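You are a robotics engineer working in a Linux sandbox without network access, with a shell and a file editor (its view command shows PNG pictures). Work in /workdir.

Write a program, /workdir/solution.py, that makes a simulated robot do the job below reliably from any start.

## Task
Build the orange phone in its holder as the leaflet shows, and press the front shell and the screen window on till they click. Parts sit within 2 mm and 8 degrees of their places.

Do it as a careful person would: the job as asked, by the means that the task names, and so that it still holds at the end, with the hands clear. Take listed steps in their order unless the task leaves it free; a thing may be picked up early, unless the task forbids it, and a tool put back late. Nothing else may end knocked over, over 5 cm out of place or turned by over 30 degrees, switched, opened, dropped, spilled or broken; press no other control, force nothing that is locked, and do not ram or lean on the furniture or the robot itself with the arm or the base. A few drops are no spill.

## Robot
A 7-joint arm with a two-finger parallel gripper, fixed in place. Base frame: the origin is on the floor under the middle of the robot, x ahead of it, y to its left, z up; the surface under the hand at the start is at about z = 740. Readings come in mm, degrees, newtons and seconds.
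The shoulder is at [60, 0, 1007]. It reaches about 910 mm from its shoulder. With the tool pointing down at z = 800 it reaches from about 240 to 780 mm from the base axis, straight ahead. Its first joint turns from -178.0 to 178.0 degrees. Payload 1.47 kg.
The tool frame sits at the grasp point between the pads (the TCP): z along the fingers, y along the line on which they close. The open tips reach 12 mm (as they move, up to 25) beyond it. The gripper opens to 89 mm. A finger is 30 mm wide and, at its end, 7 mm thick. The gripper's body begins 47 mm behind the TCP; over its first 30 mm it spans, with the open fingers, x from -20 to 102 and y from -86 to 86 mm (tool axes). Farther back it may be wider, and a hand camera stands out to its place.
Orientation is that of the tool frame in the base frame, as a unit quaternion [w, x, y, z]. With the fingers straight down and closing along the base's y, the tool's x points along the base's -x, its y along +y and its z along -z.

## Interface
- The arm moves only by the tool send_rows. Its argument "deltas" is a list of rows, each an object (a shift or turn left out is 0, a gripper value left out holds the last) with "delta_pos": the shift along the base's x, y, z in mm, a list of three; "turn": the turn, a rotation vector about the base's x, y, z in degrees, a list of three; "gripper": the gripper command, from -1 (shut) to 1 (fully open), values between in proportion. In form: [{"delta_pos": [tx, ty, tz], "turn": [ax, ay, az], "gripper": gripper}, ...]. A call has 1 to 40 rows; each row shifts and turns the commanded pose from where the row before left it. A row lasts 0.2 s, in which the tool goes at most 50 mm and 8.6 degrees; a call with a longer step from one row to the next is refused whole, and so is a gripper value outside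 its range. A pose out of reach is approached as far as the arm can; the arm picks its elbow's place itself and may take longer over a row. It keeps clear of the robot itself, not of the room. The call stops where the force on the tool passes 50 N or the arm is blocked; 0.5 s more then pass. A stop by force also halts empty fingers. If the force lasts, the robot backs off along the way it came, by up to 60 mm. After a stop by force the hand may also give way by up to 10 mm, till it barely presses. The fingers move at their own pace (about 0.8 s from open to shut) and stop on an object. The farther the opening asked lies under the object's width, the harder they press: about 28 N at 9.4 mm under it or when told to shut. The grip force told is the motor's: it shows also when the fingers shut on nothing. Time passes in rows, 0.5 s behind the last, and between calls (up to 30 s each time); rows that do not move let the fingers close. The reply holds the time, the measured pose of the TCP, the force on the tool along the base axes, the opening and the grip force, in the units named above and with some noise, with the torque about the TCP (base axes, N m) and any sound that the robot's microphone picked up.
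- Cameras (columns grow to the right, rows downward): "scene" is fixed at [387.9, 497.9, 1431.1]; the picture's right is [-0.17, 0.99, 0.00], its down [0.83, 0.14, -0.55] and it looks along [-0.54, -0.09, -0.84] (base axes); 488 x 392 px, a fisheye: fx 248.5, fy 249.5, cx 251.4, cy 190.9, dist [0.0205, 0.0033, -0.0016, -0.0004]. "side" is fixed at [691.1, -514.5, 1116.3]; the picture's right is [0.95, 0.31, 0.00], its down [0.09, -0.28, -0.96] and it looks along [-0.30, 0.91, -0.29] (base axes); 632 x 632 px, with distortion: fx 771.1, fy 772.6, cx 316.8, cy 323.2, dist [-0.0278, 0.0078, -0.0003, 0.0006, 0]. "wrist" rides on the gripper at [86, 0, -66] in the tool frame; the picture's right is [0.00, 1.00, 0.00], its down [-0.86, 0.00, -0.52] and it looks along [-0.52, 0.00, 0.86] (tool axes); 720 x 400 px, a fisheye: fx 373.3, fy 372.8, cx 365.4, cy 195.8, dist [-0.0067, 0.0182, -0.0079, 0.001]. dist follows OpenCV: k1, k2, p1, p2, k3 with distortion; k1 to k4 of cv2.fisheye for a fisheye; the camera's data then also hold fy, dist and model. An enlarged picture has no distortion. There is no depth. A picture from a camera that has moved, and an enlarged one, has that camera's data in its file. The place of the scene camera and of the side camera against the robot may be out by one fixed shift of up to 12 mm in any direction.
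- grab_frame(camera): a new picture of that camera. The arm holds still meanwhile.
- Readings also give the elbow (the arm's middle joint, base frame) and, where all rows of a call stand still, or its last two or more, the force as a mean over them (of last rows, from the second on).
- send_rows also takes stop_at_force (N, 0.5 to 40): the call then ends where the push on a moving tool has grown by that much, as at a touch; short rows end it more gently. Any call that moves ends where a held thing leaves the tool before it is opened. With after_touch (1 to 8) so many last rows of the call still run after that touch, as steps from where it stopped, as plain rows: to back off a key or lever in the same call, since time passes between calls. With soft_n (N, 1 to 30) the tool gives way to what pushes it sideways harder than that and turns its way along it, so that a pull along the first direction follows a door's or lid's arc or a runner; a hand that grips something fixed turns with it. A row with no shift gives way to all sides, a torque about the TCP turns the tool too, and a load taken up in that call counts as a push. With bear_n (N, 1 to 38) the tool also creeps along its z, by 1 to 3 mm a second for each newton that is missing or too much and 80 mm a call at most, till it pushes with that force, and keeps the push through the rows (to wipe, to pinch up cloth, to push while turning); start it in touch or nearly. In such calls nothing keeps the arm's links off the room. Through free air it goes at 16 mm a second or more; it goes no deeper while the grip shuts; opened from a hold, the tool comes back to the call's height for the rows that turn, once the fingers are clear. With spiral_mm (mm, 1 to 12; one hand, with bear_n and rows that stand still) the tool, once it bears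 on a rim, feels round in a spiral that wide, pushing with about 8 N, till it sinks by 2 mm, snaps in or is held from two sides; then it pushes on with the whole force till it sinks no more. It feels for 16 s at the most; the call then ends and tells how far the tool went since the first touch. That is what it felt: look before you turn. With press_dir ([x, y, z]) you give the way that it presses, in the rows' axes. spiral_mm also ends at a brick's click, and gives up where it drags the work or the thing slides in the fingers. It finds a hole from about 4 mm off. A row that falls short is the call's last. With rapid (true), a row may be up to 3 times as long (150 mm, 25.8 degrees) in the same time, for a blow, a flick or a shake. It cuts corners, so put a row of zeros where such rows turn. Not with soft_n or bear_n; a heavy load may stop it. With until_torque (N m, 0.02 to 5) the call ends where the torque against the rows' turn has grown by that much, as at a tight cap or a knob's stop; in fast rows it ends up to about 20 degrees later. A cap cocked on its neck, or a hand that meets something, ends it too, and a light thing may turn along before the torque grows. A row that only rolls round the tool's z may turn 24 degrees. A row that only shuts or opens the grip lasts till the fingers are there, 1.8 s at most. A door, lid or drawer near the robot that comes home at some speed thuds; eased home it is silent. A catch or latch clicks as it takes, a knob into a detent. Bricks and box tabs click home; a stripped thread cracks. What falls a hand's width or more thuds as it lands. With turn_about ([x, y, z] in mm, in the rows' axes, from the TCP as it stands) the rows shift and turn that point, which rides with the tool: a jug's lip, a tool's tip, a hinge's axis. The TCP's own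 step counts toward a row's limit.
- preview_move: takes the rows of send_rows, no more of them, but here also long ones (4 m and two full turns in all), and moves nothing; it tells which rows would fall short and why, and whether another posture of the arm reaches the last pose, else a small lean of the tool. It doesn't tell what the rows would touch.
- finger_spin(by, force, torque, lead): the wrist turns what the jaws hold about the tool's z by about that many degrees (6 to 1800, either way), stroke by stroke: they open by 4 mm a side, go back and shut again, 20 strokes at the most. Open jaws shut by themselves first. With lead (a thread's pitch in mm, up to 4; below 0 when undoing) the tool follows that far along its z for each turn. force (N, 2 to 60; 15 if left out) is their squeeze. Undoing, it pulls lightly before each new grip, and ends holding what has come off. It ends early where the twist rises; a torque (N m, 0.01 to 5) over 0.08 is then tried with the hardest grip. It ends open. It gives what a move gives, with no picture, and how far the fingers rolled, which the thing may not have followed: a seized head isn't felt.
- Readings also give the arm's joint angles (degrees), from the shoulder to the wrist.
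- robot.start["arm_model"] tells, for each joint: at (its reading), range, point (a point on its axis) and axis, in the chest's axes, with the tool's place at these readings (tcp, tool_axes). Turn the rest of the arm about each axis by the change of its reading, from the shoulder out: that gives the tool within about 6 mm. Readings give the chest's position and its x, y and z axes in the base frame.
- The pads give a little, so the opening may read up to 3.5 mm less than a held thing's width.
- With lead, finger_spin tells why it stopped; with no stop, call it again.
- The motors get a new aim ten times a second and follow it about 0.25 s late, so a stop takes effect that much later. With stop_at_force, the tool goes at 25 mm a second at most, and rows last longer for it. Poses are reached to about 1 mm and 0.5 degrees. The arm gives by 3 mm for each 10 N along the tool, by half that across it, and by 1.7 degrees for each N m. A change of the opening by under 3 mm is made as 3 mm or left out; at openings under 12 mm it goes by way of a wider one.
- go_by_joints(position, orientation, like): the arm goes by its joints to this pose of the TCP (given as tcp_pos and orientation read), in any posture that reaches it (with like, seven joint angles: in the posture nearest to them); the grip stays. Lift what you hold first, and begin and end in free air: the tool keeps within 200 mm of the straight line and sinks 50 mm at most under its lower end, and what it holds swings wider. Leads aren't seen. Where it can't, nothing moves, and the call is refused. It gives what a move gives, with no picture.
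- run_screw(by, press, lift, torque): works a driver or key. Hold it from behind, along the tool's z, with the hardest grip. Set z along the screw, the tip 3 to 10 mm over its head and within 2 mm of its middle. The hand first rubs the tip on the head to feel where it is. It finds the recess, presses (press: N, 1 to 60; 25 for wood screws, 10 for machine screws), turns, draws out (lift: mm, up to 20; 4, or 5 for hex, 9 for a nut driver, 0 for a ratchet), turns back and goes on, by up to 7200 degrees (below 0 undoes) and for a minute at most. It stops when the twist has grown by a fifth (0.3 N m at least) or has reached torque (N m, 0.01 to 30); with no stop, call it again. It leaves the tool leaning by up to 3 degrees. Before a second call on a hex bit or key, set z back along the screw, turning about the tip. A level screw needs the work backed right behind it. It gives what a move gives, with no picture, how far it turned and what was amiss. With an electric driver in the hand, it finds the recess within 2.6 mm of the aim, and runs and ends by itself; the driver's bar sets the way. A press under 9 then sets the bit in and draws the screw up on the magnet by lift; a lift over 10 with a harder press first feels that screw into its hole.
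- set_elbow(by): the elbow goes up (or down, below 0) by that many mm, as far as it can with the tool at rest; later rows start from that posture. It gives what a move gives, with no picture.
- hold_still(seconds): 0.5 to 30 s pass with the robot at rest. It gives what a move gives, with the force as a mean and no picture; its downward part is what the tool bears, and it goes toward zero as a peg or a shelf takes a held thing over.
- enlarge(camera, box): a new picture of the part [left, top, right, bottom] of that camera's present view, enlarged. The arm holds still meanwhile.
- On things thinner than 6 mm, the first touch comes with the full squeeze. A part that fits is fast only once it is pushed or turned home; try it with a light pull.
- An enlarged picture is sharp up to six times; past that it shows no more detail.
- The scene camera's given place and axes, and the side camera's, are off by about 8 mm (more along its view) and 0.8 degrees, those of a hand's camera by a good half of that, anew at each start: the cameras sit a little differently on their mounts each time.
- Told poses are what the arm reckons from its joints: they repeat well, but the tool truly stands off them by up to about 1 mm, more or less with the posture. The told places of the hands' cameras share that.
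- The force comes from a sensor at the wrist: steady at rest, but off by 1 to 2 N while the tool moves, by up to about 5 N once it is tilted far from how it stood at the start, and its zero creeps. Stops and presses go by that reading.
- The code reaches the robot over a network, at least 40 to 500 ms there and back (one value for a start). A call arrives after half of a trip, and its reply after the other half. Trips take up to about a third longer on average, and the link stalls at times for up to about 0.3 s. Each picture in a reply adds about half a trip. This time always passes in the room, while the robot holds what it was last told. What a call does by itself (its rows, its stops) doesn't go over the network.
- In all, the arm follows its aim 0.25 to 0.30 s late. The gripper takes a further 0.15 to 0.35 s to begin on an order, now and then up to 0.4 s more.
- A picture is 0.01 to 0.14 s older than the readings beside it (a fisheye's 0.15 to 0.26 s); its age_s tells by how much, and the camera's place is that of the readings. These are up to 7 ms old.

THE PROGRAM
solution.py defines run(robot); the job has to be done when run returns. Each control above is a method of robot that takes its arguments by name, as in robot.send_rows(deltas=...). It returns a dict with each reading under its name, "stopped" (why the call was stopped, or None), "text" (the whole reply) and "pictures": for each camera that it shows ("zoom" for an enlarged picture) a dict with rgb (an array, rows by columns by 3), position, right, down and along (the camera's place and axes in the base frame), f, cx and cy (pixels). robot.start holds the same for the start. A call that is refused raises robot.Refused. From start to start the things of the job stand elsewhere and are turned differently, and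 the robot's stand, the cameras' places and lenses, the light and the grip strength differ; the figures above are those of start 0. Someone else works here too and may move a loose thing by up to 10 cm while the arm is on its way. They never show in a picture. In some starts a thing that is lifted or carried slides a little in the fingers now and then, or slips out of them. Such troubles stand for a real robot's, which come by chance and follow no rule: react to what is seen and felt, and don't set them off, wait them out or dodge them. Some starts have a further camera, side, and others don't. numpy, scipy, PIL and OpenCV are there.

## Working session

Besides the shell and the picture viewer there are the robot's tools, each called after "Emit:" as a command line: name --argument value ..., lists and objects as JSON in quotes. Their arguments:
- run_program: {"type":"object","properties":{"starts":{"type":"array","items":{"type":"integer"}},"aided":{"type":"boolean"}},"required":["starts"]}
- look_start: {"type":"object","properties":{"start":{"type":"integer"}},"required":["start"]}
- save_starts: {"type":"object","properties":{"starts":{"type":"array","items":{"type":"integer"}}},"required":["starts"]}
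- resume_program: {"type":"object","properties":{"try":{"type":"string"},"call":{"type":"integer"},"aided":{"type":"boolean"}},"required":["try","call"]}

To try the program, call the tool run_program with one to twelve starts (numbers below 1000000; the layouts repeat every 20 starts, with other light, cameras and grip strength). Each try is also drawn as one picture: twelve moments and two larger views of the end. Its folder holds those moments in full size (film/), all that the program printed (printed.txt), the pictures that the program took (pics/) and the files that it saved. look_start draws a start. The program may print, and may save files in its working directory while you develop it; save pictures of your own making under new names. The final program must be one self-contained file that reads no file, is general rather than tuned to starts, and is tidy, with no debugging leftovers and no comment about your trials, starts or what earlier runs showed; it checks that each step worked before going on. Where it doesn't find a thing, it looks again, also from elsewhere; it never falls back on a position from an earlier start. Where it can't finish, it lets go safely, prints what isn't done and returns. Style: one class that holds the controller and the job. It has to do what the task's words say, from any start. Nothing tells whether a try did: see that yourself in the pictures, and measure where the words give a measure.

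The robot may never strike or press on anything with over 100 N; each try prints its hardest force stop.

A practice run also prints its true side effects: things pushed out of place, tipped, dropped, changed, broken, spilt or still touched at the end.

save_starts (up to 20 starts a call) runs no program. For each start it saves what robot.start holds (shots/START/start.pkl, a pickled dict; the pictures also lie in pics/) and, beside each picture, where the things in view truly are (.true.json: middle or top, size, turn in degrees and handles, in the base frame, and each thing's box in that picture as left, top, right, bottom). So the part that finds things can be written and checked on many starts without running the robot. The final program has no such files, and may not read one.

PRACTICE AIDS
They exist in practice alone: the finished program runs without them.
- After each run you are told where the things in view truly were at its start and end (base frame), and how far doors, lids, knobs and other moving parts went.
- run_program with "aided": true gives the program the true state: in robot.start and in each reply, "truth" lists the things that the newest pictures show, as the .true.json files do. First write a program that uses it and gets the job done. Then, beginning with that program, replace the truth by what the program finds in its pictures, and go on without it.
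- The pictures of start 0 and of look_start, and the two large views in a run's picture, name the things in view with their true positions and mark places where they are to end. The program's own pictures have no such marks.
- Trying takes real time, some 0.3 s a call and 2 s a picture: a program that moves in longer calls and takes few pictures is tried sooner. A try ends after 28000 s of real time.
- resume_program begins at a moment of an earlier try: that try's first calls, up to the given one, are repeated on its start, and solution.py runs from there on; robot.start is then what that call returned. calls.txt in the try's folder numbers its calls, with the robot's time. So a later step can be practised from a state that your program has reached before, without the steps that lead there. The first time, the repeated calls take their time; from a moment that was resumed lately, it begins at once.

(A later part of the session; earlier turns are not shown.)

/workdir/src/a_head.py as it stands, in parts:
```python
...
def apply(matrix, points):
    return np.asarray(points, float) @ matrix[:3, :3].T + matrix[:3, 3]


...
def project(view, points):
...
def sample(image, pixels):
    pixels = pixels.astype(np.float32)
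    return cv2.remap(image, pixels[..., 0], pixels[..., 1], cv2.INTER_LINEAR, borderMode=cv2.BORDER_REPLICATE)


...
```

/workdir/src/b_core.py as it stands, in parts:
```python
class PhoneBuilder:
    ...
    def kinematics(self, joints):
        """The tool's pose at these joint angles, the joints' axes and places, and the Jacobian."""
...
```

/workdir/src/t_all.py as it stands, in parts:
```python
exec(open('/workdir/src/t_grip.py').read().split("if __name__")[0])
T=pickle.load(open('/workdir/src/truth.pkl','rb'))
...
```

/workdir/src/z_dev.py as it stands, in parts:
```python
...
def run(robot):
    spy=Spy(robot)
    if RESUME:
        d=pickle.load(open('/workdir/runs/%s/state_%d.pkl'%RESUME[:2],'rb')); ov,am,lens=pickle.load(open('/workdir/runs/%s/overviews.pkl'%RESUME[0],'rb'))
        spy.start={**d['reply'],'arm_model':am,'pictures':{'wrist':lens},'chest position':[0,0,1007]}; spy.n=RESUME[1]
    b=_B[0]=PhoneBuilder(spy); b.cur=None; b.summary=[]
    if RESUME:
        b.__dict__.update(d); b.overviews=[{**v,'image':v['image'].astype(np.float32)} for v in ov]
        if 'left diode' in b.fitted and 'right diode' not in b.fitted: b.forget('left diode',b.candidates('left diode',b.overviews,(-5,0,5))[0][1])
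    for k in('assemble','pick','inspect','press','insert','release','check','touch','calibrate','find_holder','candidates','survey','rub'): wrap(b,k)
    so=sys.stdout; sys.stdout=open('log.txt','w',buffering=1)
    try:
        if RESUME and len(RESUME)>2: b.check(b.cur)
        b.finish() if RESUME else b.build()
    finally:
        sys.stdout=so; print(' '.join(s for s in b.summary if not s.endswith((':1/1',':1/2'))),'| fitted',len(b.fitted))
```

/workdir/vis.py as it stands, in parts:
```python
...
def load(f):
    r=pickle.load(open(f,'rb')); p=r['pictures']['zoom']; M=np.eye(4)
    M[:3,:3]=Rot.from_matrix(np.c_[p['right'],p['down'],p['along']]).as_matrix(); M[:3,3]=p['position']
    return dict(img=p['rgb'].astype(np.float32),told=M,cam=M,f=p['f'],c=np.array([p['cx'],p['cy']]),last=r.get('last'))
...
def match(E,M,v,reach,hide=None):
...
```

View /workdir/v/a.png

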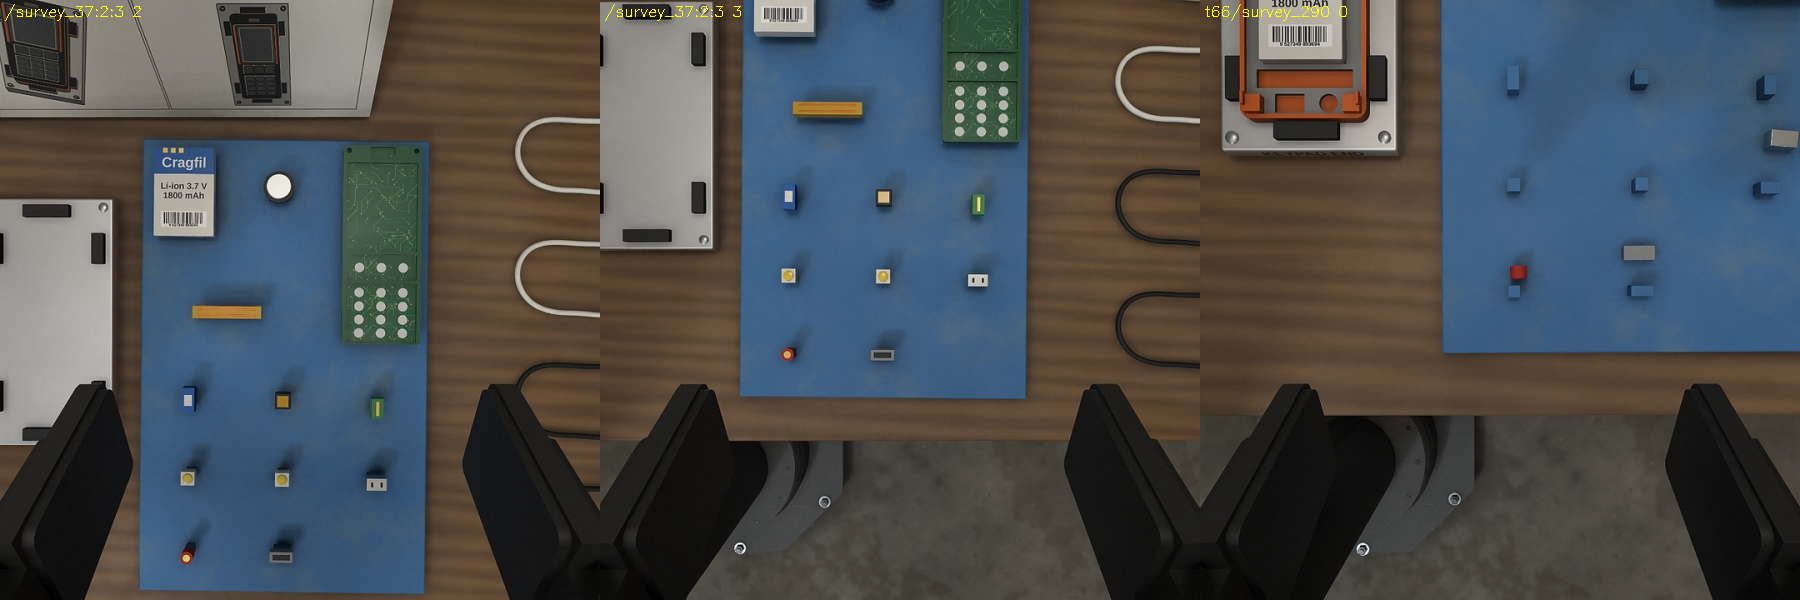

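View /workdir/v/b.png

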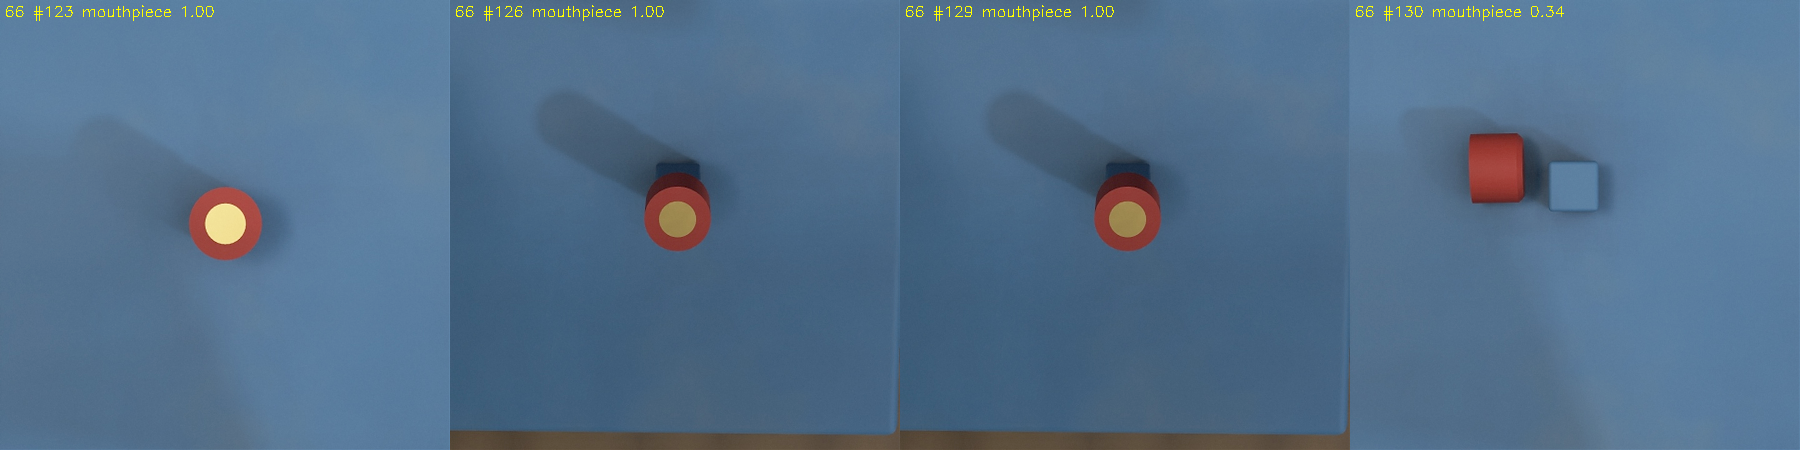

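```bash
cd /workdir; cat src/t_grip.py; grep -n -E "go_b|ASSEMBLE" runs/024_start66/log.txt | cut -c1-170 | head -50; sed -n 1,5p runs/024_start66/calls.txt | cut -c1-250; sed -n 274,277p runs/024_start66/calls.txt | cut -c1-300
```

```text
exec(open('/workdir/src/a_head.py').read()+open('/workdir/src/b_core.py').read()+open('/workdir/src/c_job.py').read())
import pickle,types
np.set_printoptions(precision=0,suppress=True,linewidth=200)
s=pickle.load(open('/workdir/shots/14/start.pkl','rb')); b=PhoneBuilder(types.SimpleNamespace(start=s))
level=lambda m: pose(m[:3,3],(0,0,yaw_of(m)))
H=pickle.load(open('/workdir/src/holders.pkl','rb'))
if __name__=='__main__':
  print(s['arm_model']['range'])
  b.holder=level(H[14]); b.holder[2,3]=750
  for yaw,p in((148,(-119,30,-1)),(180,(0,0,9)),(-32,(-119,30,-1))):
    for lean in (-20,-10,0,10,20):
        t=b.holder@b.tip_at(p,yaw,lean,58); print(yaw,lean,b.reaches(t),b.posture(t),b.posture(t,10))
5:      3 go_b t=12.4 p=[440.2, -178.4, 1102.7] F=[-0.3, 0.2, -0.2] o=88.9 [78, 63, -135, 132, 61, 78, -45]  
29:      23 go_b t=53.6 p=[438.4, -189.0, 855.4] F=[0.0, 0.2, -0.4] o=0.0 [70, 40, -101, 148, 82, 50, -89]  
32:      27 go_b t=64.0 p=[393.1, -24.7, 936.0] F=[-0.4, 0.3, -0.2] o=88.9 [76, 41, -94, 117, 26, 98, 146]  
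35:      31 go_b t=73.9 p=[474.8, -23.8, 940.1] F=[0.1, 0.3, -0.1] o=88.9 [109, 48, -118, 146, 62, 53, -48]  
38:      35 go_b t=80.8 p=[444.3, -353.4, 935.6] F=[-0.1, 0.2, -0.2] o=88.9 [32, 37, -94, 125, 76, 66, -98]  
40:ASSEMBLE housing
51:      42 go_b t=101.5 p=[515.7, -13.7, 854.6] F=[0.0, 0.3, 0.1] o=88.9 [84, 38, -89, 134, 56, 48, -44]  
107:ASSEMBLE cell
168:ASSEMBLE motor
173:      103 go_b t=216.6 p=[451.1, -189.6, 855.5] F=[0.1, 0.8, 0.0] o=0.0 [69, 40, -100, 148, 90, 50, -94]  
227:ASSEMBLE ringer
286:ASSEMBLE earphone connector
345:ASSEMBLE camera
405:ASSEMBLE left diode
416:      218 go_b t=442.8 p=[366.0, -231.5, 855.2] F=[-1.1, 0.8, 0.8] o=88.9 [81, 42, -99, 156, 30, 25, 46]  
471:ASSEMBLE right diode
476:      244 go_b t=496.7 p=[524.9, -178.7, 854.7] F=[-0.5, 0.7, 0.4] o=0.0 [60, 38, -85, 136, 89, 44, -87]  
484:      248 go_b t=505.3 p=[365.0, -291.2, 855.0] F=[-1.3, 0.8, 0.6] o=88.9 [64, 40, -92, 151, 38, 21, 33]  
540:ASSEMBLE mouthpiece
545:      275 go_b t=560.3 p=[525.7, -200.7, 855.3] F=[-0.4, 0.9, 0.2] o=0.0 [54, 38, -83, 134, 88, 45, -89]  
598:      298 go_b t=612.7 p=[394.1, -24.2, 936.2] F=[-0.9, 1.1, 0.2] o=88.9 [76, 41, -94, 117, 26, 98, 146]  
602:      302 go_b t=622.6 p=[475.1, -23.0, 940.6] F=[-0.6, 0.7, 0.2] o=88.9 [110, 48, -118, 146, 62, 52, -47]  
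608:      308 go_b t=632.5 p=[444.1, -353.9, 936.2] F=[-0.6, 0.8, 0.9] o=88.9 [32, 37, -94, 125, 76, 66, -98]  
621:      314 go_b t=644.5 p=[325.8, -242.8, 854.9] F=[-1.1, 0.6, 0.6] o=88.9 [83, 43, -106, 160, 41, 28, 30]  
633:ASSEMBLE charging connector
645:      320 go_b t=655.6 p=[336.4, -296.5, 855.0] F=[-0.9, 0.7, 0.6] o=88.9 [64, 40, -97, 152, 48, 26, 17]  
651:      324 go_b t=667.9 p=[296.2, -344.6, 855.8] F=[-0.8, 0.6, 0.2] o=88.9 [27, 38, -99, 144, 80, 68, -123]  
660:      328 go_b t=675.9 p=[386.1, -361.8, 855.2] F=[-1.2, 0.5, 0.5] o=88.9 [40, 40, -81, 135, 39, 28, 27]  
669:      332 go_b t=681.8 p=[335.1, -296.5, 855.0] F=[-1.2, 0.6, 0.4] o=88.9 [65, 40, -98, 153, 56, 25, 1]  
673:      336 go_b t=689.4 p=[393.6, -24.4, 936.0] F=[-1.1, 0.9, 0.3] o=88.9 [76, 41, -94, 117, 26, 98, 146]  
677:      340 go_b t=699.4 p=[474.6, -23.7, 939.2] F=[-0.5, 0.3, 0.4] o=88.9 [110, 48, -118, 146, 62, 52, -48]  
683:      346 go_b t=709.3 p=[445.5, -353.4, 935.6] F=[-0.1, 0.4, 0.8] o=88.9 [32, 37, -94, 125, 76, 66, -98]  
696:      352 go_b t=743.5 p=[387.4, -362.6, 855.1] F=[-1.1, 0.7, 0.9] o=88.9 [39, 40, -80, 135, 40, 28, 25]  
704:ASSEMBLE aerial
714:      358 go_b t=757.0 p=[475.0, -259.8, 855.2] F=[-0.4, 0.6, 0.5] o=88.9 [47, 37, -86, 134, 80, 49, -88]  
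765:ASSEMBLE board
828:ASSEMBLE earpiece
835:      418 go_b t=880.2 p=[393.6, -24.6, 935.1] F=[-0.5, 0.9, 0.4] o=88.9 [76, 41, -94, 117, 26, 98, 146]  
839:      422 go_b t=890.1 p=[474.7, -22.6, 939.9] F=[0.0, 0.5, 0.4] o=88.9 [109, 48, -118, 146, 62, 53, -48]  
845:      428 go_b t=900.0 p=[446.0, -353.7, 935.7] F=[-0.5, 0.6, 0.6] o=88.9 [32, 37, -94, 124, 76, 65, -98]  
878:ASSEMBLE screen
939:ASSEMBLE number pad
949:      470 go_b t=1003.3 p=[305.5, -21.6, 855.4] F=[-0.7, 0.3, 0.6] o=88.9 [110, 50, -115, 154, 39, 75, 138]  
1004:ASSEMBLE call keys
1009:      500 go_b t=1067.0 p=[421.7, -189.3, 855.7] F=[-0.6, 0.2, 0.5] o=0.0 [63, 38, -94, 136, 47, 58, -62]  
1016:      504 go_b t=1078.7 p=[313.8, -114.0, 855.2] F=[-1.0, 0.6, 0.1] o=88.5 [85, 45, -106, 146, 32, 72, 127]  
1072:ASSEMBLE shell
1077:      536 go_b t=1153.5 p=[449.6, -186.9, 855.0] F=[-1.3, 0.0, -0.2] o=0.0 [58, 38, -89, 131, 46, 57, -59]  
1138:ASSEMBLE window
1 1.0 s send_rows
2 7.8 s send_rows
3 12.4 s go_by_joints
4 16.2 s send_rows
5 16.3 s enlarge
274 555.8 s send_rows
275 560.3 s go_by_joints
276 566.2 s send_rows
277 566.3 s enlarge
```

```bash
cd /workdir; cat > src/t_sweep.py <<'E'
exec(open('/workdir/src/t_grip.py').read().split("if __name__")[0])
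import sys,re,glob
# hand points in tool frame
PTS=np.array([(x,y,z) for x in(-15,15) for y in(-52,52,0) for z in (12,)]+[(0,0,25)]+[(x,y,z) for x in(-20,102) for y in(-30,30) for z in(-47,-77)]+[(x,y,-47) for x in(-20,20) for y in(-86,86)])
def sweep(j0,j1):
    low=[]
    for t in np.linspace(0,1,41):
        T=b.kinematics(np.array(j0)*(1-t)+np.array(j1)*t)[0]; P=apply(T,PTS); i=P[:,2].argmin(); low.append((P[i,2],t,T[2,3],*P[i,:2],i))
    return min(low)
for run in sys.argv[1:]:
  for d in sorted(glob.glob('/workdir/runs/'+run+'*')):
    last=None
    for l in open(d+'/log.txt'):
        m=re.match(r'\s+(\d+) (\w+) t=.*?p=\[(.*?)\].*? \[([-\d, ]+)\]',l)
        if not m: continue
        j=list(map(float,m[4].split(',')))
        if len(j)!=7: continue
        if m[2]=='go_b' and last is not None and max(abs(np.subtract(j,last)))>80: print(d[-8:],m[1],np.array(last),np.array(j),np.round(sweep(last,j),1))
        last=j
E
python src/t_sweep.py 024_start66; sed -n 470,490p runs/024_start66/log.txt | cut -c1-150
```

```text
_start66 244 [-72.  23.  40. 142. -43.  -5.   5.] [ 60.  38. -85. 136.  89.  44. -87.] [ 645.    0.  670.  387. -215.    6.]
_start66 275 [-76.  24.  44. 142. -23.  -4. -14.] [ 54.  38. -83. 134.  88.  45. -89.] [ 641.    0.  666.  379. -218.    6.]
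_start66 358 [-56.  14.  25. 139.  44.   9. -73.] [ 47.  37. -86. 134.  80.  49. -88.] [ 694.    0.  718.  415. -237.    6.]
=> left diode True off [0.35 0.15] picks 1 touches 1 t=490
ASSEMBLE right diode
   state 242
   cand [('1.47', '[152.50 -99.83]', -1), ('0.90', '[94.05 -149.07]', -6), ('0.87', '[212.00 -101.68]', 0)]
INSPECT right diode
      243 send t=492.5 p=[524.2, -178.3, 855.0] F=[-0.6, 0.5, 0.2] o=0.0   
      244 go_b t=496.7 p=[524.9, -178.7, 854.7] F=[-0.5, 0.7, 0.4] o=0.0 [60, 38, -85, 136, 89, 44, -87]  
      245 send t=502.5 p=[364.7, -291.5, 803.2] F=[-1.2, 0.9, 0.7] o=88.9 [57, 61, -79, 146, 75, 30, 11]  
   TRUE [-10.28 59.21 4.22] yaw -1 tilt 0 [752.0, 758.0]
   TRUE [153.58 -99.94 5.23] yaw -1 tilt 0 [753.0, 759.0]
   fit#109 right diode f=1.00 d=[0.48 0.41 -0.00] [0.00 0.00 -0.08] at [152.99 -99.42 2.23] [-0.00 -0.00 -0.68]
   fit#110 right diode f=1.00 d=[0.01 0.00 -0.14] [0.00 0.00 0.00] at [153.00 -99.42 2.09] [-0.00 -0.00 -0.67]
   fit#111 right diode f=1.00 d=[-0.30 0.03 0.29] [0.44 4.06 0.01] at [152.69 -99.39 2.52] [0.46 4.06 -0.67]
      247 send t=503.9 p=[364.6, -290.8, 854.7] F=[-1.2, 0.9, 0.6] o=88.9   
      248 go_b t=505.3 p=[365.0, -291.2, 855.0] F=[-1.3, 0.8, 0.6] o=88.9 [64, 40, -92, 151, 38, 21, 33]  
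      249 send t=508.1 p=[365.9, -341.8, 804.1] F=[-1.2, 0.9, 0.6] o=88.9 [36, 35, -68, 145, 39, 8, 28]  
   TRUE [-10.28 59.21 4.22] yaw -1 tilt 0 [752.0, 758.0]
   TRUE [153.58 -99.94 5.23] yaw -1 tilt 0 [753.0, 759.0]
   fit#112 right diode f=1.00 d=[-0.04 0.19 -0.00] [-0.00 -0.00 0.16] at [152.95 -99.23 2.23] [-0.00 -0.00 -0.52]
   fit#113 right diode f=1.00 d=[-0.08 -0.00 -0.27] [-0.00 -0.00 -0.01] at [152.87 -99.23 1.96] [-0.00 -0.00 -0.53]
   fit#114 right diode f=1.00 d=[0.08 -0.02 0.01] [-0.35 -1.27 -0.00] at [153.03 -99.26 2.24] [-0.35 -1.27 -0.52]
```

```bash
cd /workdir; cat > t_diff.py <<'E'
import pickle,sys
exec(open('/workdir/src/a_head.py').read())
run=sys.argv[1]
st=pickle.load(open(sorted(__import__('glob').glob('runs/%s/state_*.pkl'%run))[0],'rb')); H=st['holder']
T=[]
for a in sys.argv[2:]:
    f,i=a.split(':'); v=pickle.load(open('runs/%s/survey_%s.pkl'%(run,f),'rb'))[int(i)]
    X,Y=np.meshgrid(np.arange(40,260,.33),np.arange(40,-200,-.33)); T.append(sample(v['image'],project(v,apply(H,np.stack([X,Y,X*0-4],-1)))))
T.append(cv2.absdiff(T[0],T[1])*2)
cv2.imwrite('v/a.png',np.hstack(T)[:,:,::-1])
E
python t_diff.py 024_start66 37:3 310:4
```

```text
(no output)
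```

View /workdir/v/a.png

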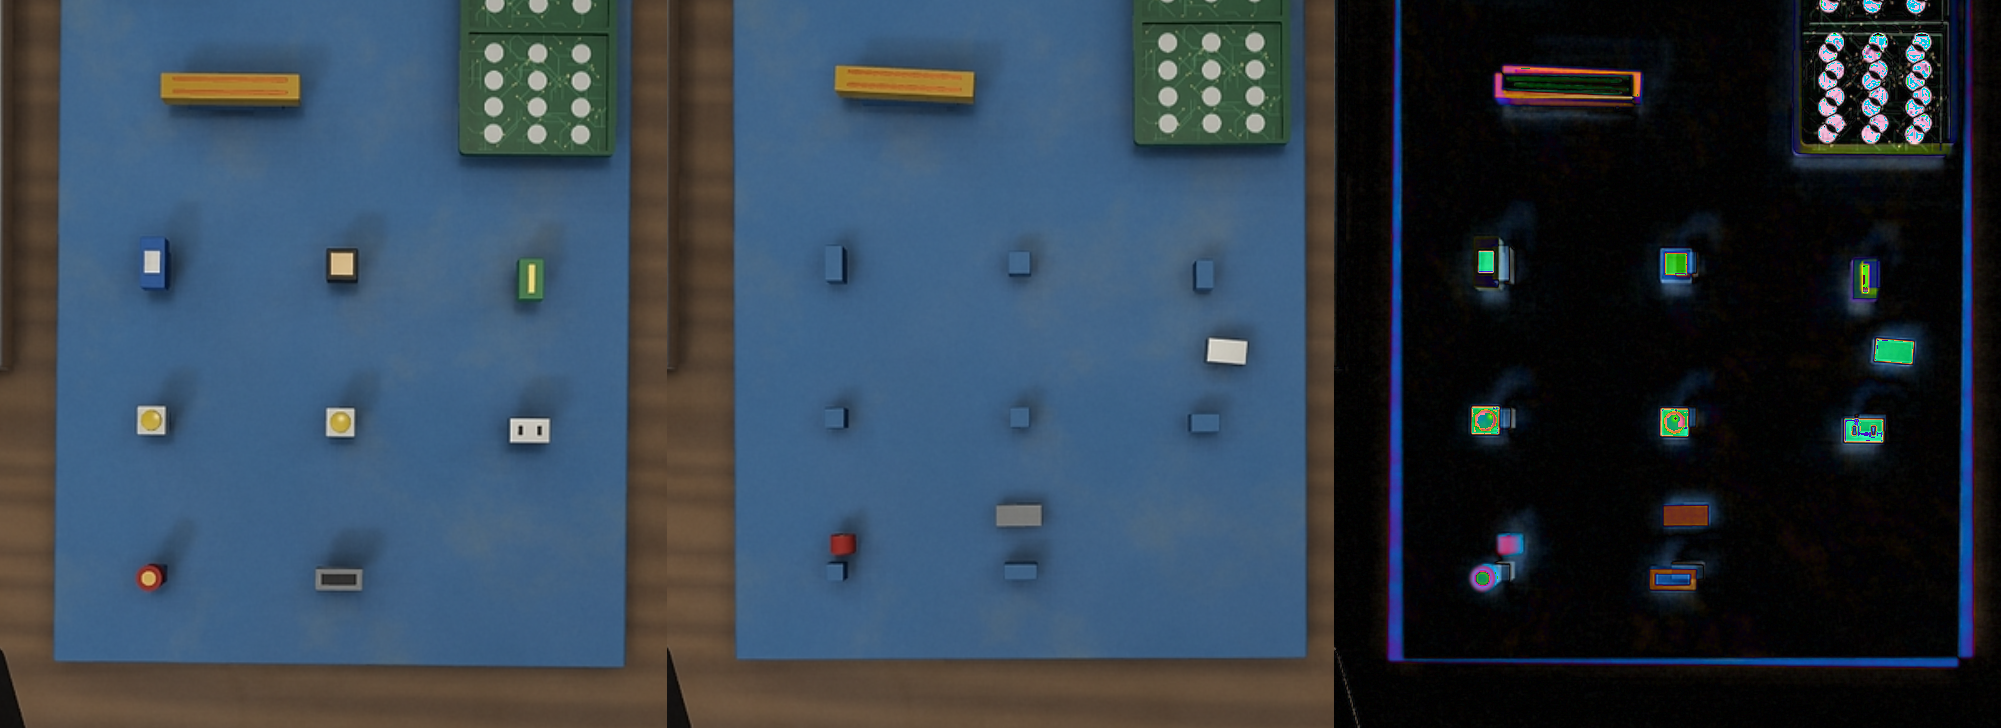

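```bash
cd /workdir; for d in runs/0[12]*; do [ -f $d/log.txt ] && awk -v d=$d '/^ASSEMBLE/{p=$0} /^(PICK|INSERT|RELEASE|CHECK)/{s=$1} /left the tool/{print d,p,s,$1,$3,$4,$5,$6,$10}' $d/log.txt; done | sed 's/runs.//; s/ASSEMBLE //' | cut -c1-140; grep -c "^PICK mouthpiece" runs/*/log.txt | awk -F: '{s+=$2} END{print s}';  grep -c "^PICK" runs/*/log.txt | awk -F: '{s+=$2} END{print s}'; python sm.py 02 -p mouthpiece 2>/dev/null | head; python sm.py 024 023 022 -p mouthpiece | cut -c1-150
```

```text
016_start1 right diode PICK 328 t=645.9 p=[511.3, 294.0, 788.9] o=0.0
016_start7 right diode PICK 241 t=449.9 p=[683.2, 31.5, 799.8] o=0.0
023_start45 motor INSERT 124 t=276.4 p=[472.7, -179.8, 801.3] o=0.0
024_start66 mouthpiece PICK 284 t=584.1 p=[316.5, -284.6, 785.3] o=0.0
024_start77 earphone connector INSERT 183 t=373.1 p=[580.1, 178.4, 800.3] o=0.0
15
439
mouthpiece
  60   PT(3.1,25,-0.1) F[0.2 0.3 1.3] | #136 f1.00 (0.2 -0.5 -0) proud -0.22 ok
  61   PT(3.2,25,-0.8) T[0.4 0.1 1.4] | #136 f1.00 (0.5 -0.3 -0) proud 0.46 ok
  63   PT(3.3,25,0.9) F[-0.2 -0.3 0.6] | #136 f0.79 (0.1 0.2 -0) proud -0.43 ok
  64   PT(3.2,25,0.6) F[-0.1 -0.7 0.8] | #141 f1.00 (0.4 -0.0 -0) proud -0.02 ok
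  66   !LOST PF x S1 x x S5 x x x x
  68   PT(2.6,25,-0.2) T[-0.4 0.3 1.2] | #135 f1.00 (-0.2 -0.3 -0) proud -0.54 ok
  70   PT(3.1,25,0.5) F[0.1 0.0 0.8] | #143 f0.95 (0.6 -0.3 0) proud 0.19 ok
  72   PT(3.3,25,-0.5) F[0.0 0.1 1.1] | #136 f1.00 (0.4 -0.1 -0) proud -0.38 ok
  74   PT(3.1,25,0.2) F[0.1 -0.4 1.3] | #136 f0.99 (0.5 -0.5 -0) proud -0.64 ok
  75   PT(3.6,25,-0.3) T[0.2 -0.1 1.6] | #139 f0.74 (0.3 0.2 -0) proud 0.48 ok
  77   PT(3.3,25,-0.3) F[-0.1 0.4 0.3] | #151 f1.00 (0.1 0.3 -0) proud -0.38 ok
  79   PT(3.4,25,-0.9) T[-0.5 0.3 1.0] | #137 f0.86 (0.6 -0.2 -0) proud 0.17 ok
  40   PT(3.2,25,0.8) F[0.3 0.2 0.1] | #144 f1.00 (0.2 0.3 -0) proud -0.30 ok
  52   PT(3.5,25,0.0) F[-0.1 -0.6 0.2] | #142 f0.77 (0.2 0.1 -0) proud 0.39 ok
```

```bash
cd /workdir; cat t_board.py; python sm.py 024 -p board earpiece screen "number pad" "call keys" shell window | cut -c1-330
```

```text
import sys,pickle,glob,re
exec(open('/workdir/src/a_head.py').read())
F=FACES['board']; FACES['board']=[face(0,0,50,127,3,GREEN,None)]+F[5:20]
for run in sorted(glob.glob('runs/024_start*')):
    stage=None; out=[]; seen=set()
    for l in open(run+'/log.txt'):
        m=re.match(r'(PICK|INSERT|RELEASE|INSPECT|CHECK) (.*)',l)
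        if m: stage=m[1][0]+m[2][:4] if m[1] in('INSERT','CHECK') else None
        m=re.match(r'\s+fit#(\d+) board f=([\d.]+) d=.* at \[(\S+) (\S+) (\S+)\]',l)
        if not m or stage not in('Cboar','Cscre','Cnumb') or stage in seen: continue
        seen.add(stage)
        d=pickle.load(open('%s/fit%04d.pkl'%(run,int(m[1])),'rb')); v=d['view']; v['image']=cv2.imread('%s/img%04d.jpg'%(run,v['id']))[:,:,::-1].astype(np.float32)
        t=stage+' y%s'%m[4]
        for z in(0,3):
            M,f=fit(v,'board',d['M'],freedom('board',3,z,1),d['solids'],2); D=inverse(d['M'])@M
            t+=' [%.1f y%+.2f%s]'%(f,D[1,3]+float(m[4]),' z%+.2f'%D[2,3] if z else '')
        out.append(t)
    print(run[-2:],' '.join(out))
board
  60   PT(-1.6,10,-0.8) T[-0.1 0.3 1.8] | #180 f0.65 (0.1 0.2 0) proud -0.43 ok
  61   PT(-1.4,10,-2.0) T[0.3 0.6 2.2] T[0.1 1.4 1.8] T[-0.3 1.7 1.6] T[0.5 1.9 2.0] T[0.4 1.8 1.5] T[0.7 1.4 2.5] T[0.3 1.9 2.8] T[0.3 3.3 2.5] T[0.2 0.3 5.8] T[-0.6 -0.4 3.4] T[0.5 -0.2 2.6] T[0.4 1.0 2.5] | #224 f0.51 (0.4 -2.0 -0) proud 2.71 RUB | #227 f0.64 (-0.1 0.7 0) proud 0.25 ok
  63   PT(-1.3,25,0.1) F[0.0 0.0 -1.0] | #180 f0.64 (0.5 0.0 -0) proud -0.98 ok
  64   PT(-1.7,10,-1.9) T[-0.1 -0.1 0.2] | #185 f0.60 (-0.1 0.1 0) proud -0.34 ok
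  66   PT(-1.6,10,-1.1) T[-0.2 0.5 -0.2] | #189 f0.63 (-0.4 0.4 0) proud -0.31 ok
  68   PT(-1.4,10,-0.8) T[-0.1 0.6 -0.0] T[0.2 0.7 -0.2] T[0.2 0.4 -0.3] | #187 f0.57 (0.1 -0.1 0) proud -0.08 ok
  70   PT(-1.4,30,-0.9) T[-0.2 0.1 -0.6] | #187 f0.64 (-0.3 0.1 0) proud -0.32 ok
  72   PT(-1.2,10,-0.9) T[0.1 0.1 -0.4] | #180 f0.66 (0.1 0.1 -0) proud -0.27 ok
  74   PT(-1.4,10,-0.5) T[0.2 0.1 -0.3] | #180 f0.61 (0.5 0.3 0) proud -0.55 ok
  75   PT(-1.3,10,-1.2) T[0.3 -0.4 2.8] T[-0.1 0.0 1.9] | #187 f0.51 (0.5 -2.9 -1) proud 2.10 RUB | #190 f0.65 (-0.4 0.6 0) proud -0.26 ok
  77   PT(-1.2,10,-1.2) T[0.1 0.6 -0.2] T[0.3 0.5 -0.2] | #199 f0.61 (0.0 0.2 0) proud -0.30 ok
  79   PT(-1.5,10,-0.7) T[-0.9 -0.1 0.7] T[-0.8 0.0 0.9] T[-0.2 0.0 -0.2] | #189 f0.61 (-0.0 0.4 -0) proud -0.43 ok
earpiece
  60   PT(1.4,25,-0.6) F[-0.1 0.4 0.4] | #193 f1.00 (-0.2 0.3 0) proud -0.83 ok
  61   PT(1.3,25,-0.1) F[-0.0 0.3 0.3] | #240 f1.00 (-0.4 0.1 0) proud -0.43 ok
  63   PT(1.6,25,-0.5) F[-0.0 -0.6 0.4] | #194 f0.99 (0.5 -0.3 1) proud -1.64 NO
  63   PT(1.4,25,0.0) F[-0.1 0.1 -0.7] | #206 f1.00 (0.3 0.0 -0) proud -1.46 ok
  64   PT(1.4,25,0.3) T[-0.2 -0.3 0.2] | #198 f1.00 (0.8 0.2 0) proud -0.64 ok
  66   S5 x x x x
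  68   PT(1.5,25,-0.2) F[-0.5 -0.5 0.1] | #200 f1.00 (-0.3 -0.6 -0) proud -0.80 ok
  70   PT(1.3,25,-0.1) F[0.1 -0.2 0.2] | #201 f0.61 (-0.1 -0.6 0) proud 0.02 ok
  72   PT(1.3,25,0.2) F[-0.2 0.4 0.8] | #193 f1.00 (0.3 0.1 1) proud -0.80 ok
  74   PT(1.2,25,0.2) F[0.5 -0.3 0.6] | #193 f0.94 (1.8 0.1 -3) proud -0.18 RUB | #196 f0.94 (0.0 -1.1 -2) proud -0.24 ok
  75   PT(1.4,25,-0.2) F[-0.1 -0.4 0.3] | #203 f1.00 (0.4 -0.7 -0) proud -0.84 ok
  77   PT(1.3,25,-0.2) F[0.2 -0.1 -0.1] | #212 f1.00 (0.2 0.2 -0) proud -1.00 ok
  79   PT(1.3,25,-1.3) F[0.0 -0.1 0.6] | #203 f1.00 (0.4 0.5 0) proud -0.83 ok
screen
  60   PT(1.5,10,-0.6) T[0.4 -0.0 -0.4] | #209 f1.00 (0.9 -0.3 -1) proud -0.70 ok
  61   PT(1.3,10,-1.0) T[-0.3 -0.1 0.9] W[-0.3 0.0 0.3] | #256 f1.00 (-0.1 0.1 -0) proud -0.23 ok
  63   PT(1.5,10,-0.2) F[-0.1 0.8 -0.1] | #222 f1.00 (-0.3 1.1 1) proud -0.55 ok
  64   PT(1.6,10,-0.7) T[0.0 -0.5 -0.1] | #214 f1.00 (0.1 0.1 0) proud -0.59 ok
  66   PT(1.7,10,-1.1) F[0.4 0.2 -0.5] | #217 f1.00 (0.1 -0.0 -1) proud -0.56 ok
  68   PT(1.3,10,0.3) T[0.2 0.1 -0.1] | #216 f1.00 (0.9 -0.0 -1) proud -0.70 ok
  70   PT(1.5,10,-0.7) F[0.1 -0.3 -0.4] | #217 f1.00 (0.5 -0.5 -0) proud -0.72 ok
  72   PT(1.7,10,-0.8) F[-0.0 0.2 -0.3] | #209 f1.00 (-0.2 -0.0 1) proud -0.71 ok
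  74   PT(1.9,10,-1.0) T[0.2 -0.2 -0.2] | #212 f1.00 (0.7 0.0 -0) proud -0.79 ok
  75   PT(1.7,10,-0.3) F[-0.0 -0.2 -0.7] | #219 f1.00 (0.8 -0.1 -1) proud -0.97 ok
  77   PT(1.4,10,-0.5) F[0.1 0.3 -0.4] | #228 f1.00 (-0.3 -0.1 -0) proud -0.78 ok
  79   PT(1.8,10,-1.3) T[0.1 0.1 0.9] W[-0.4 -0.2 0.1] | #219 f1.00 (-0.1 0.0 1) proud -0.76 ok
number pad
  60   PT(3.6,15,0.0) T[-0.2 -0.0 0.7] | #225 f0.76 (-1.1 -1.2 0) proud 0.12 ok
  61   PT(3.7,15,-1.2) T[-0.2 -0.1 0.0] | #272 f0.73 (-0.1 -0.2 0) proud 0.78 ok
  63   PT(3.3,15,1.1) F[0.5 -0.9 -1.3] | #238 f0.75 (-0.2 -0.3 -0) proud -0.90 ok
  64   PT(3.6,20,-0.1) T[0.1 0.3 -0.5] | #230 f0.72 (-0.0 -0.4 0) proud 0.11 ok
  66   PT(3.8,15,-0.7) T[0.1 -0.1 -0.7] | #233 f0.75 (0.4 -0.4 1) proud 0.06 ok
  68   PT(3.0,20,-0.4) T[-0.1 0.1 -0.2] | #232 f0.72 (0.4 -0.4 -0) proud -0.53 ok
  70   PT(3.4,15,-0.3) T[0.5 0.1 0.4] | #233 f0.71 (0.3 0.2 0) proud -0.60 ok
  72   PT(3.6,15,0.2) T[0.1 0.6 0.3] | #225 f0.75 (0.4 -0.1 0) proud 0.12 ok
  74   PT(3.8,15,-0.7) T[-0.4 -0.0 0.7] W[-0.2 0.0 -0.4] | #228 f0.78 (0.1 -0.0 1) proud 0.00 ok
  75   PT(3.5,15,0.2) T[0.2 -0.3 -0.8] | #235 f0.72 (-0.1 -0.3 0) proud -0.27 ok
  77   PT(3.6,15,0.2) T[-0.4 0.4 0.7] | #244 f0.71 (-0.7 0.2 -1) proud -0.25 ok
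  79   PT(3.4,15,-0.3) T[0.3 0.1 0.5] | #235 f0.75 (0.1 0.0 0) proud 0.14 ok
call keys
  60   PT(3.8,20,-0.1) T[-0.1 0.6 0.8] W[0.0 0.9 0.8] F[-0.1 0.0 1.0] W[0.5 0.5 0.9] F[0.3 0.1 1.2] W[0.1 0.7 1.2] F[0.1 0.0 1.0] W[0.1 1.0 -0.3] | #248 f0.61 (0.8 -3.1 -0) proud 0.25 RUB | #251 f0.66 (0.3 -2.5 0) proud -0.00 RUB | #254 f0.58 (-0.0 -2.1 0) proud 0.17 RUB | #257 f0.61 (0.0 -1.9 0) proud 0.27 RUB NO
  60   PT(3.1,20,0.0) T[0.2 0.2 1.2] W[0.2 0.9 1.1] F[0.3 -0.3 -0.1] | #273 f0.59 (0.2 -2.2 0) proud 0.17 RUB | #276 f0.62 (0.1 -1.9 0) proud 0.27 RUB | #279 f0.65 (0.0 -2.1 0) proud 0.18 RUB | #282 f0.58 (0.1 -2.1 0) proud -0.01 RUB NO
  60   PT(3.7,20,0.0) T[-0.0 0.3 1.2] W[-0.1 0.7 1.2] T[-0.2 0.9 1.6] W[0.0 1.1 1.5] F[0.3 0.3 0.3] | #301 f0.59 (0.5 -2.6 0) proud 0.16 RUB | #304 f0.60 (0.2 -2.3 0) proud 0.17 RUB | #307 f0.64 (-0.1 -2.7 0) proud -0.05 RUB | #310 f0.59 (-0.1 -2.2 0) proud 0.26 RUB NO
  61   PT(3.6,20,-0.3) T[0.3 -0.3 2.1] W[0.3 0.3 1.9] T[-0.1 -0.2 1.9] W[0.3 0.3 1.6] T[0.1 -0.3 1.8] W[0.3 0.5 1.6] T[-0.2 0.1 1.6] W[-0.0 0.2 1.6] F[0.3 -0.3 0.3] | #298 f0.61 (0.1 -3.1 -0) proud 0.40 RUB | #301 f0.61 (0.1 -1.9 0) proud 0.51 RUB | #304 f0.59 (0.1 -2.7 0) proud 0.37 RUB | #307 f0.59 (0.1 -2.1 0) proud 0.51 RUB 
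  61   PT(3.5,20,0.0) T[-0.1 -0.2 1.9] W[-0.1 -0.0 1.8] T[0.2 -0.2 1.8] W[-0.1 0.7 1.9] T[0.7 0.2 1.8] W[0.5 0.7 1.8] T[0.1 0.1 1.7] W[0.2 1.0 1.7] T[-0.1 0.3 2.0] W[-0.1 0.8 1.9] T[0.1 -0.1 1.8] W[0.1 0.3 1.7] T[-0.2 0.6 1.6] W[-0.3 0.5 0.3] | #338 f0.60 (0.1 -0.4 0) proud 0.64 ok
  63   PT(3.8,20,0.7) F[0.3 0.1 0.6] | #252 f0.65 (0.7 -1.9 0) proud 0.78 RUB | #255 f0.70 (0.4 -1.8 0) proud 0.69 RUB | #258 f0.57 (-0.1 -1.2 0) proud 0.71 ok
  64   PT(3.8,20,-0.3) F[-0.2 0.0 0.7] | #244 f0.61 (-0.5 0.1 -1) proud -0.24 ok
  66   PT(3.8,20,0.4) F[0.2 0.6 0.8] W[0.0 -0.3 -0.8] | #247 f0.68 (-0.1 0.2 0) proud 0.19 ok
  68   PT(3.5,20,-0.2) T[0.1 0.1 0.7] | #246 f0.58 (-0.1 -0.3 0) proud -0.37 ok
  70   PT(3.8,20,1.2) F[0.2 0.3 0.9] W[0.0 0.3 0.8] | #247 f0.49 (-0.0 -1.8 0) proud 1.13 RUB | #250 f0.52 (0.2 -1.2 0) proud 1.07 RUB | #253 f0.52 (0.1 -0.7 0) proud 1.34 RUB | #256 f0.51 (0.0 -1.4 0) proud 1.19 RUB NO
  70   x S1 x x S5 x x x x
  72   PT(3.7,20,0.3) F[-0.4 0.3 1.0] W[-0.4 0.8 1.0] F[-0.1 -0.2 0.9] W[-0.4 0.0 -0.4] | #242 f0.56 (0.3 -3.0 0) proud -0.13 RUB | #245 f0.57 (0.1 -1.7 -0) proud -0.09 RUB | #248 f0.57 (-0.0 -1.8 -0) proud -0.12 RUB | #251 f0.57 (-0.2 -2.2 -0) proud -0.32 RUB NO
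  72   PT(3.5,20,0.0) T[-0.0 -0.1 0.9] W[-0.1 0.4 0.9] | #264 f0.56 (-0.0 -1.3 0) proud 1.45 RUB | #267 f0.59 (-0.0 -0.8 0) proud 1.56 RUB | #270 f0.56 (-0.1 -0.9 0) proud 1.52 RUB | #273 f0.60 (-0.3 -1.0 0) proud 1.22 RUB NO
  72   PT(3.4,20,0.0) F[0.3 -0.1 0.7] W[0.2 0.2 0.7] | #286 f0.53 (0.3 -0.6 -0) proud 1.52 RUB | #289 f0.52 (0.3 -1.0 -0) proud 1.34 RUB | #292 f0.56 (0.1 -0.9 -0) proud 1.21 RUB | #295 f0.63 (0.1 -0.8 -0) proud 1.21 RUB NO
  74   PT(3.3,20,-0.2) F[0.2 0.2 0.9] W[0.0 0.4 0.8] | #242 f0.62 (0.0 -1.5 -0) proud 1.24 RUB | #245 f0.45 (-0.6 -1.1 -0) proud 1.42 RUB | #248 f0.43 (-0.2 -1.3 -0) proud 1.39 RUB | #251 f0.48 (-0.7 -1.0 -0) proud 1.24 RUB NO
  74   x S1 x x S5 x x x x
  75   PT(3.4,20,-0.1) T[0.0 0.2 1.1] W[-0.3 0.7 1.0] F[0.4 0.6 0.9] W[0.5 1.0 0.9] F[0.2 0.0 1.1] W[0.4 1.2 0.8] F[-0.1 0.7 0.6] | #258 f0.54 (0.4 -0.9 0) proud 1.04 RUB | #261 f0.54 (-0.4 -1.0 0) proud 0.96 ok
  77   PT(3.8,20,0.1) T[-0.1 0.2 0.5] | #258 f0.54 (-0.3 -1.1 -0) proud 1.53 RUB | #261 f0.53 (-0.6 -0.4 -0) proud 1.68 RUB | #264 f0.53 (-0.2 -1.1 -0) proud 1.39 RUB | #267 f0.54 (-0.0 -1.1 0) proud 1.42 RUB NO
  77   PT(3.4,20,0.0) F[-0.1 -0.3 -0.1] | #280 f0.53 (-0.1 -0.7 0) proud 1.32 RUB | #283 f0.53 (-0.1 -1.1 0) proud 1.50 RUB | #286 f0.52 (-0.1 -0.8 0) proud 1.31 RUB | #289 f0.52 (-0.1 -0.8 0) proud 1.66 RUB NO
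  77   PT(3.7,20,0.0) T[-0.2 0.0 1.7] W[-0.1 0.1 1.3] T[0.2 0.3 1.1] W[0.2 0.6 1.0] T[0.2 0.1 1.1] W[0.1 0.6 1.1] T[0.0 0.2 1.3] W[0.3 0.4 1.0] | #311 f0.44 (-0.0 -1.4 -0) proud 3.49 RUB | #314 f0.40 (0.2 -1.1 0) proud 3.68 RUB | #317 f0.48 (0.2 -1.3 0) proud 3.50 RUB | #320 f0.44 (0.2 -1.2 0) proud 3.68 RUB NO
  79   PT(3.9,20,-0.4) T[0.4 0.1 1.2] W[0.3 0.4 1.2] | #249 f0.48 (-0.2 -1.4 -0) proud 1.79 RUB | #252 f0.48 (-0.2 -1.0 0) proud 1.45 RUB | #255 f0.56 (-0.6 -1.1 -0) proud 1.18 RUB | #258 f0.47 (-0.3 -1.1 0) proud 1.66 RUB NO
  79   PF PT(2.8,20,0.0) T[0.1 -0.3 1.1] W[-0.1 -0.2 0.9] | #277 f0.56 (-0.6 -1.6 0) proud 1.46 RUB | #280 f0.49 (-0.5 -0.6 -0) proud 1.34 RUB | #283 f0.46 (0.1 -0.9 -0) proud 1.49 RUB | #286 f0.43 (-0.0 -1.3 0) proud 1.30 RUB NO
shell
  60   PT(3.3,10,-0.7) T[-0.4 -0.0 4.0] T[-0.5 0.6 1.6] | #330 f0.54 (-0.3 -0.4 0) proud 1.12 SNAP@25.6 proud 0.03 ok
  61   PT(3.1,10,-1.2) T[-0.2 0.1 2.1] | #354 f0.56 (-0.2 -0.2 0) proud 1.97 SNAP@22.5 proud 0.77 ok
  63   PT(3.3,10,-0.1) T[-0.2 0.3 4.0] T[-0.2 -0.1 3.7] T[-0.1 0.2 3.6] T[0.1 0.4 3.5] T[-0.1 0.2 3.6] | #290 f0.40 (1.3 -0.9 0) proud 3.34 RUB | #293 f0.46 (-1.9 0.5 -1) proud 3.15 RUB | #296 f0.46 (-0.6 0.2 -1) proud 3.45 RUB | #299 f0.46 (-0.1 0.3 -0) proud 3.46 RUB | #302 f0.47 (-0.4 0.1 -1) proud 3.48 RUB | #305 f0.48 (-0.1
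  64   PT(3.2,10,-0.1) T[0.1 0.0 1.4] | #260 f0.47 (0.3 0.2 -0) proud 1.33 SNAP@24.2 proud -0.04 ok
  66   PT(3.2,10,-1.0) T[0.1 -0.0 1.3] | #263 f0.49 (-0.1 -0.2 0) proud 1.15 SNAP@28.3 proud 0.05 ok
  68   PT(3.1,10,-0.2) T[0.2 -0.4 3.2] T[0.6 0.6 0.6] | #266 f0.50 (0.3 0.1 -0) proud 0.66 SNAP@30.1 proud -0.31 ok
  70   PT(3.3,10,-0.2) T[-0.2 0.2 4.1] T[0.2 0.5 4.4] T[0.1 -0.1 4.6] T[0.4 0.4 4.3] T[0.3 -0.3 4.5] T[-0.1 0.2 4.6] | #316 f0.43 (0.9 -0.1 1) proud 3.94 RUB | #319 f0.43 (0.5 0.4 1) proud 3.81 RUB | #322 f0.43 (0.4 0.3 1) proud 2.90 RUB | #325 f0.47 (-0.2 0.0 -0) proud 1.16 SNAP@29.3 proud -0.14 ok
  72   PT(3.1,10,-0.7) T[-0.3 0.2 1.3] | #311 f0.50 (-0.5 -0.0 -0) proud 1.12 SNAP@18.8 proud 0.12 ok
  74   PT(3.1,10,-0.2) T[-0.1 0.1 4.1] T[-0.1 0.7 3.8] T[0.0 -0.3 3.9] T[0.5 0.5 3.9] T[0.6 -0.0 4.0] T[0.4 0.1 3.8] T[0.1 -0.1 1.2] | #315 f0.54 (-0.3 0.2 -0) proud 0.88 SNAP@33.5 !FORCE proud -0.12 ok
  75   PT(3.3,10,-0.5) T[-0.1 0.2 3.9] T[-0.5 0.1 4.1] T[0.3 -0.1 4.7] T[0.4 0.4 1.1] | #289 f0.52 (0.3 -0.5 -0) proud 1.04 SNAP@26.2 proud -1.11 ok
  77   PT(2.9,10,-0.7) T[0.4 0.2 6.3] T[-0.1 -0.2 6.2] T[-0.0 0.1 6.1] T[-0.3 -0.3 6.1] | #348 f0.39 (-1.9 -0.2 -1) proud 6.27 RUB | #351 f0.41 (-1.4 -0.0 -2) proud 6.16 RUB | #354 f0.46 (-0.2 -0.9 -0) proud 1.51 SNAP@35.4 proud 0.34 ok
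  79   PT(2.9,10,-0.2) T[-0.3 0.1 4.8] T[-0.2 0.2 4.3] T[0.2 -0.1 4.4] T[0.2 -0.2 4.4] | #314 f0.41 (-1.4 -1.1 -1) proud 4.17 RUB | #317 f0.45 (-0.6 0.6 -1) proud 4.41 RUB | #320 f0.44 (-0.5 0.3 -1) proud 4.41 RUB | #323 f0.45 (-0.5 0.3 -1) proud 4.23 RUB | #326 f0.48 (-0.2 -0.1 0) proud 1.23 SNAP@29.0 proud 0.33 ok
window
  60   PT(-1.9,-0,-0.3) T[0.2 0.5 3.3] T[0.5 0.2 3.0] T[0.0 -0.2 3.2] | #354 f0.83 (-0.2 -1.6 -0) proud 1.74 SNAP@20.2 proud 0.54 ok
  61   PT(-2.1,-0,-1.2) T[0.1 -0.1 4.0] | #370 f0.82 (-0.1 -1.7 -0) proud 2.25 SNAP@25.4 proud 1.22 RUB | #373 f0.64 (-3.2 -1.8 -0) proud 0.95 proud 0.96 RUB | #376 f0.62 (-3.2 -1.8 -0) proud 1.01 proud 0.99 RUB | #379 f0.62 (-3.2 -1.8 -0) proud 1.03 proud 1.09 RUB | #382 f0.62 (-3.2 -1.8 -0) proud 0.87 proud 0.77 RUB | #385 f0.
  61   PF PF
  63   PT(-2.0,-0,0.3) T[0.1 0.1 2.7] | #321 f0.97 (-0.1 -1.6 0) proud 1.20 SNAP@17.4 proud -0.29 ok
  64   PT(-1.6,0,-0.6) T[0.5 -0.2 2.9] T[0.3 0.3 3.1] T[0.0 0.6 2.8] T[-0.1 0.3 3.1] | #288 f0.74 (-0.0 -1.7 -0) proud 1.84 SNAP@13.8 proud 0.74 ok
  66   PT(-1.9,0,-1.2) T[0.3 0.3 3.4] T[0.1 -0.1 3.0] | #283 f0.77 (-0.3 -1.6 -0) proud 1.42 SNAP@23.6 proud 0.22 ok
  68   PT(-1.8,0,0.6) T[-0.5 0.4 2.7] T[0.4 0.0 2.8] T[0.3 0.2 2.9] T[-0.2 0.5 2.8] T[-0.2 0.1 2.6] | #298 f0.65 (-0.2 -1.7 0) proud 1.20 SNAP@25.2 proud -0.00 ok
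  70   S5 PT(-1.6,-0,-0.2) T[-0.2 0.1 2.9] | #341 f0.65 (-0.2 -1.7 0) proud 1.33 SNAP@14.5 proud 0.14 ok
  72   PT(-2.2,-0,-1.5) T[0.4 0.3 3.7] T[-0.2 0.3 3.4] T[-0.0 0.5 3.4] T[-0.2 0.3 3.5] T[0.0 0.3 3.6] T[0.1 0.1 3.5] | #347 f0.91 (-0.1 -1.6 0) proud 1.52 SNAP@17.7 proud 0.42 ok
  74   S5 PT(-1.9,0,-0.6) T[-0.2 -0.2 2.9] | #331 f0.70 (-0.3 -1.6 -0) proud 1.43 SNAP@26.5 proud 0.15 ok
  75   PT(-2.5,-0,0.5) T[0.2 0.1 3.6] | #305 f0.54 (-0.5 -1.4 -3) proud 1.45 proud 1.35 RUB | #308 f0.67 (-0.3 -1.7 -2) proud 1.30 proud 1.47 RUB | #311 f0.68 (-0.3 -1.6 -1) proud 1.04 SNAP@0.2 proud -0.14 ok
  77   PT(-2.0,-0,0.3) T[0.3 -0.2 3.2] T[-0.0 -0.2 3.0] | #374 f0.65 (-0.6 -1.7 -0) proud 1.50 SNAP@23.8 proud 0.53 ok
  79   PT(-2.4,0,-0.4) T[-0.5 0.3 3.9] T[-0.3 -0.1 3.5] T[-0.2 0.5 3.8] T[0.3 0.3 3.8] T[0.1 0.1 3.8] | #358 f0.76 (-0.0 -1.7 0) proud 1.67 SNAP@16.4 proud 0.37 ok
```

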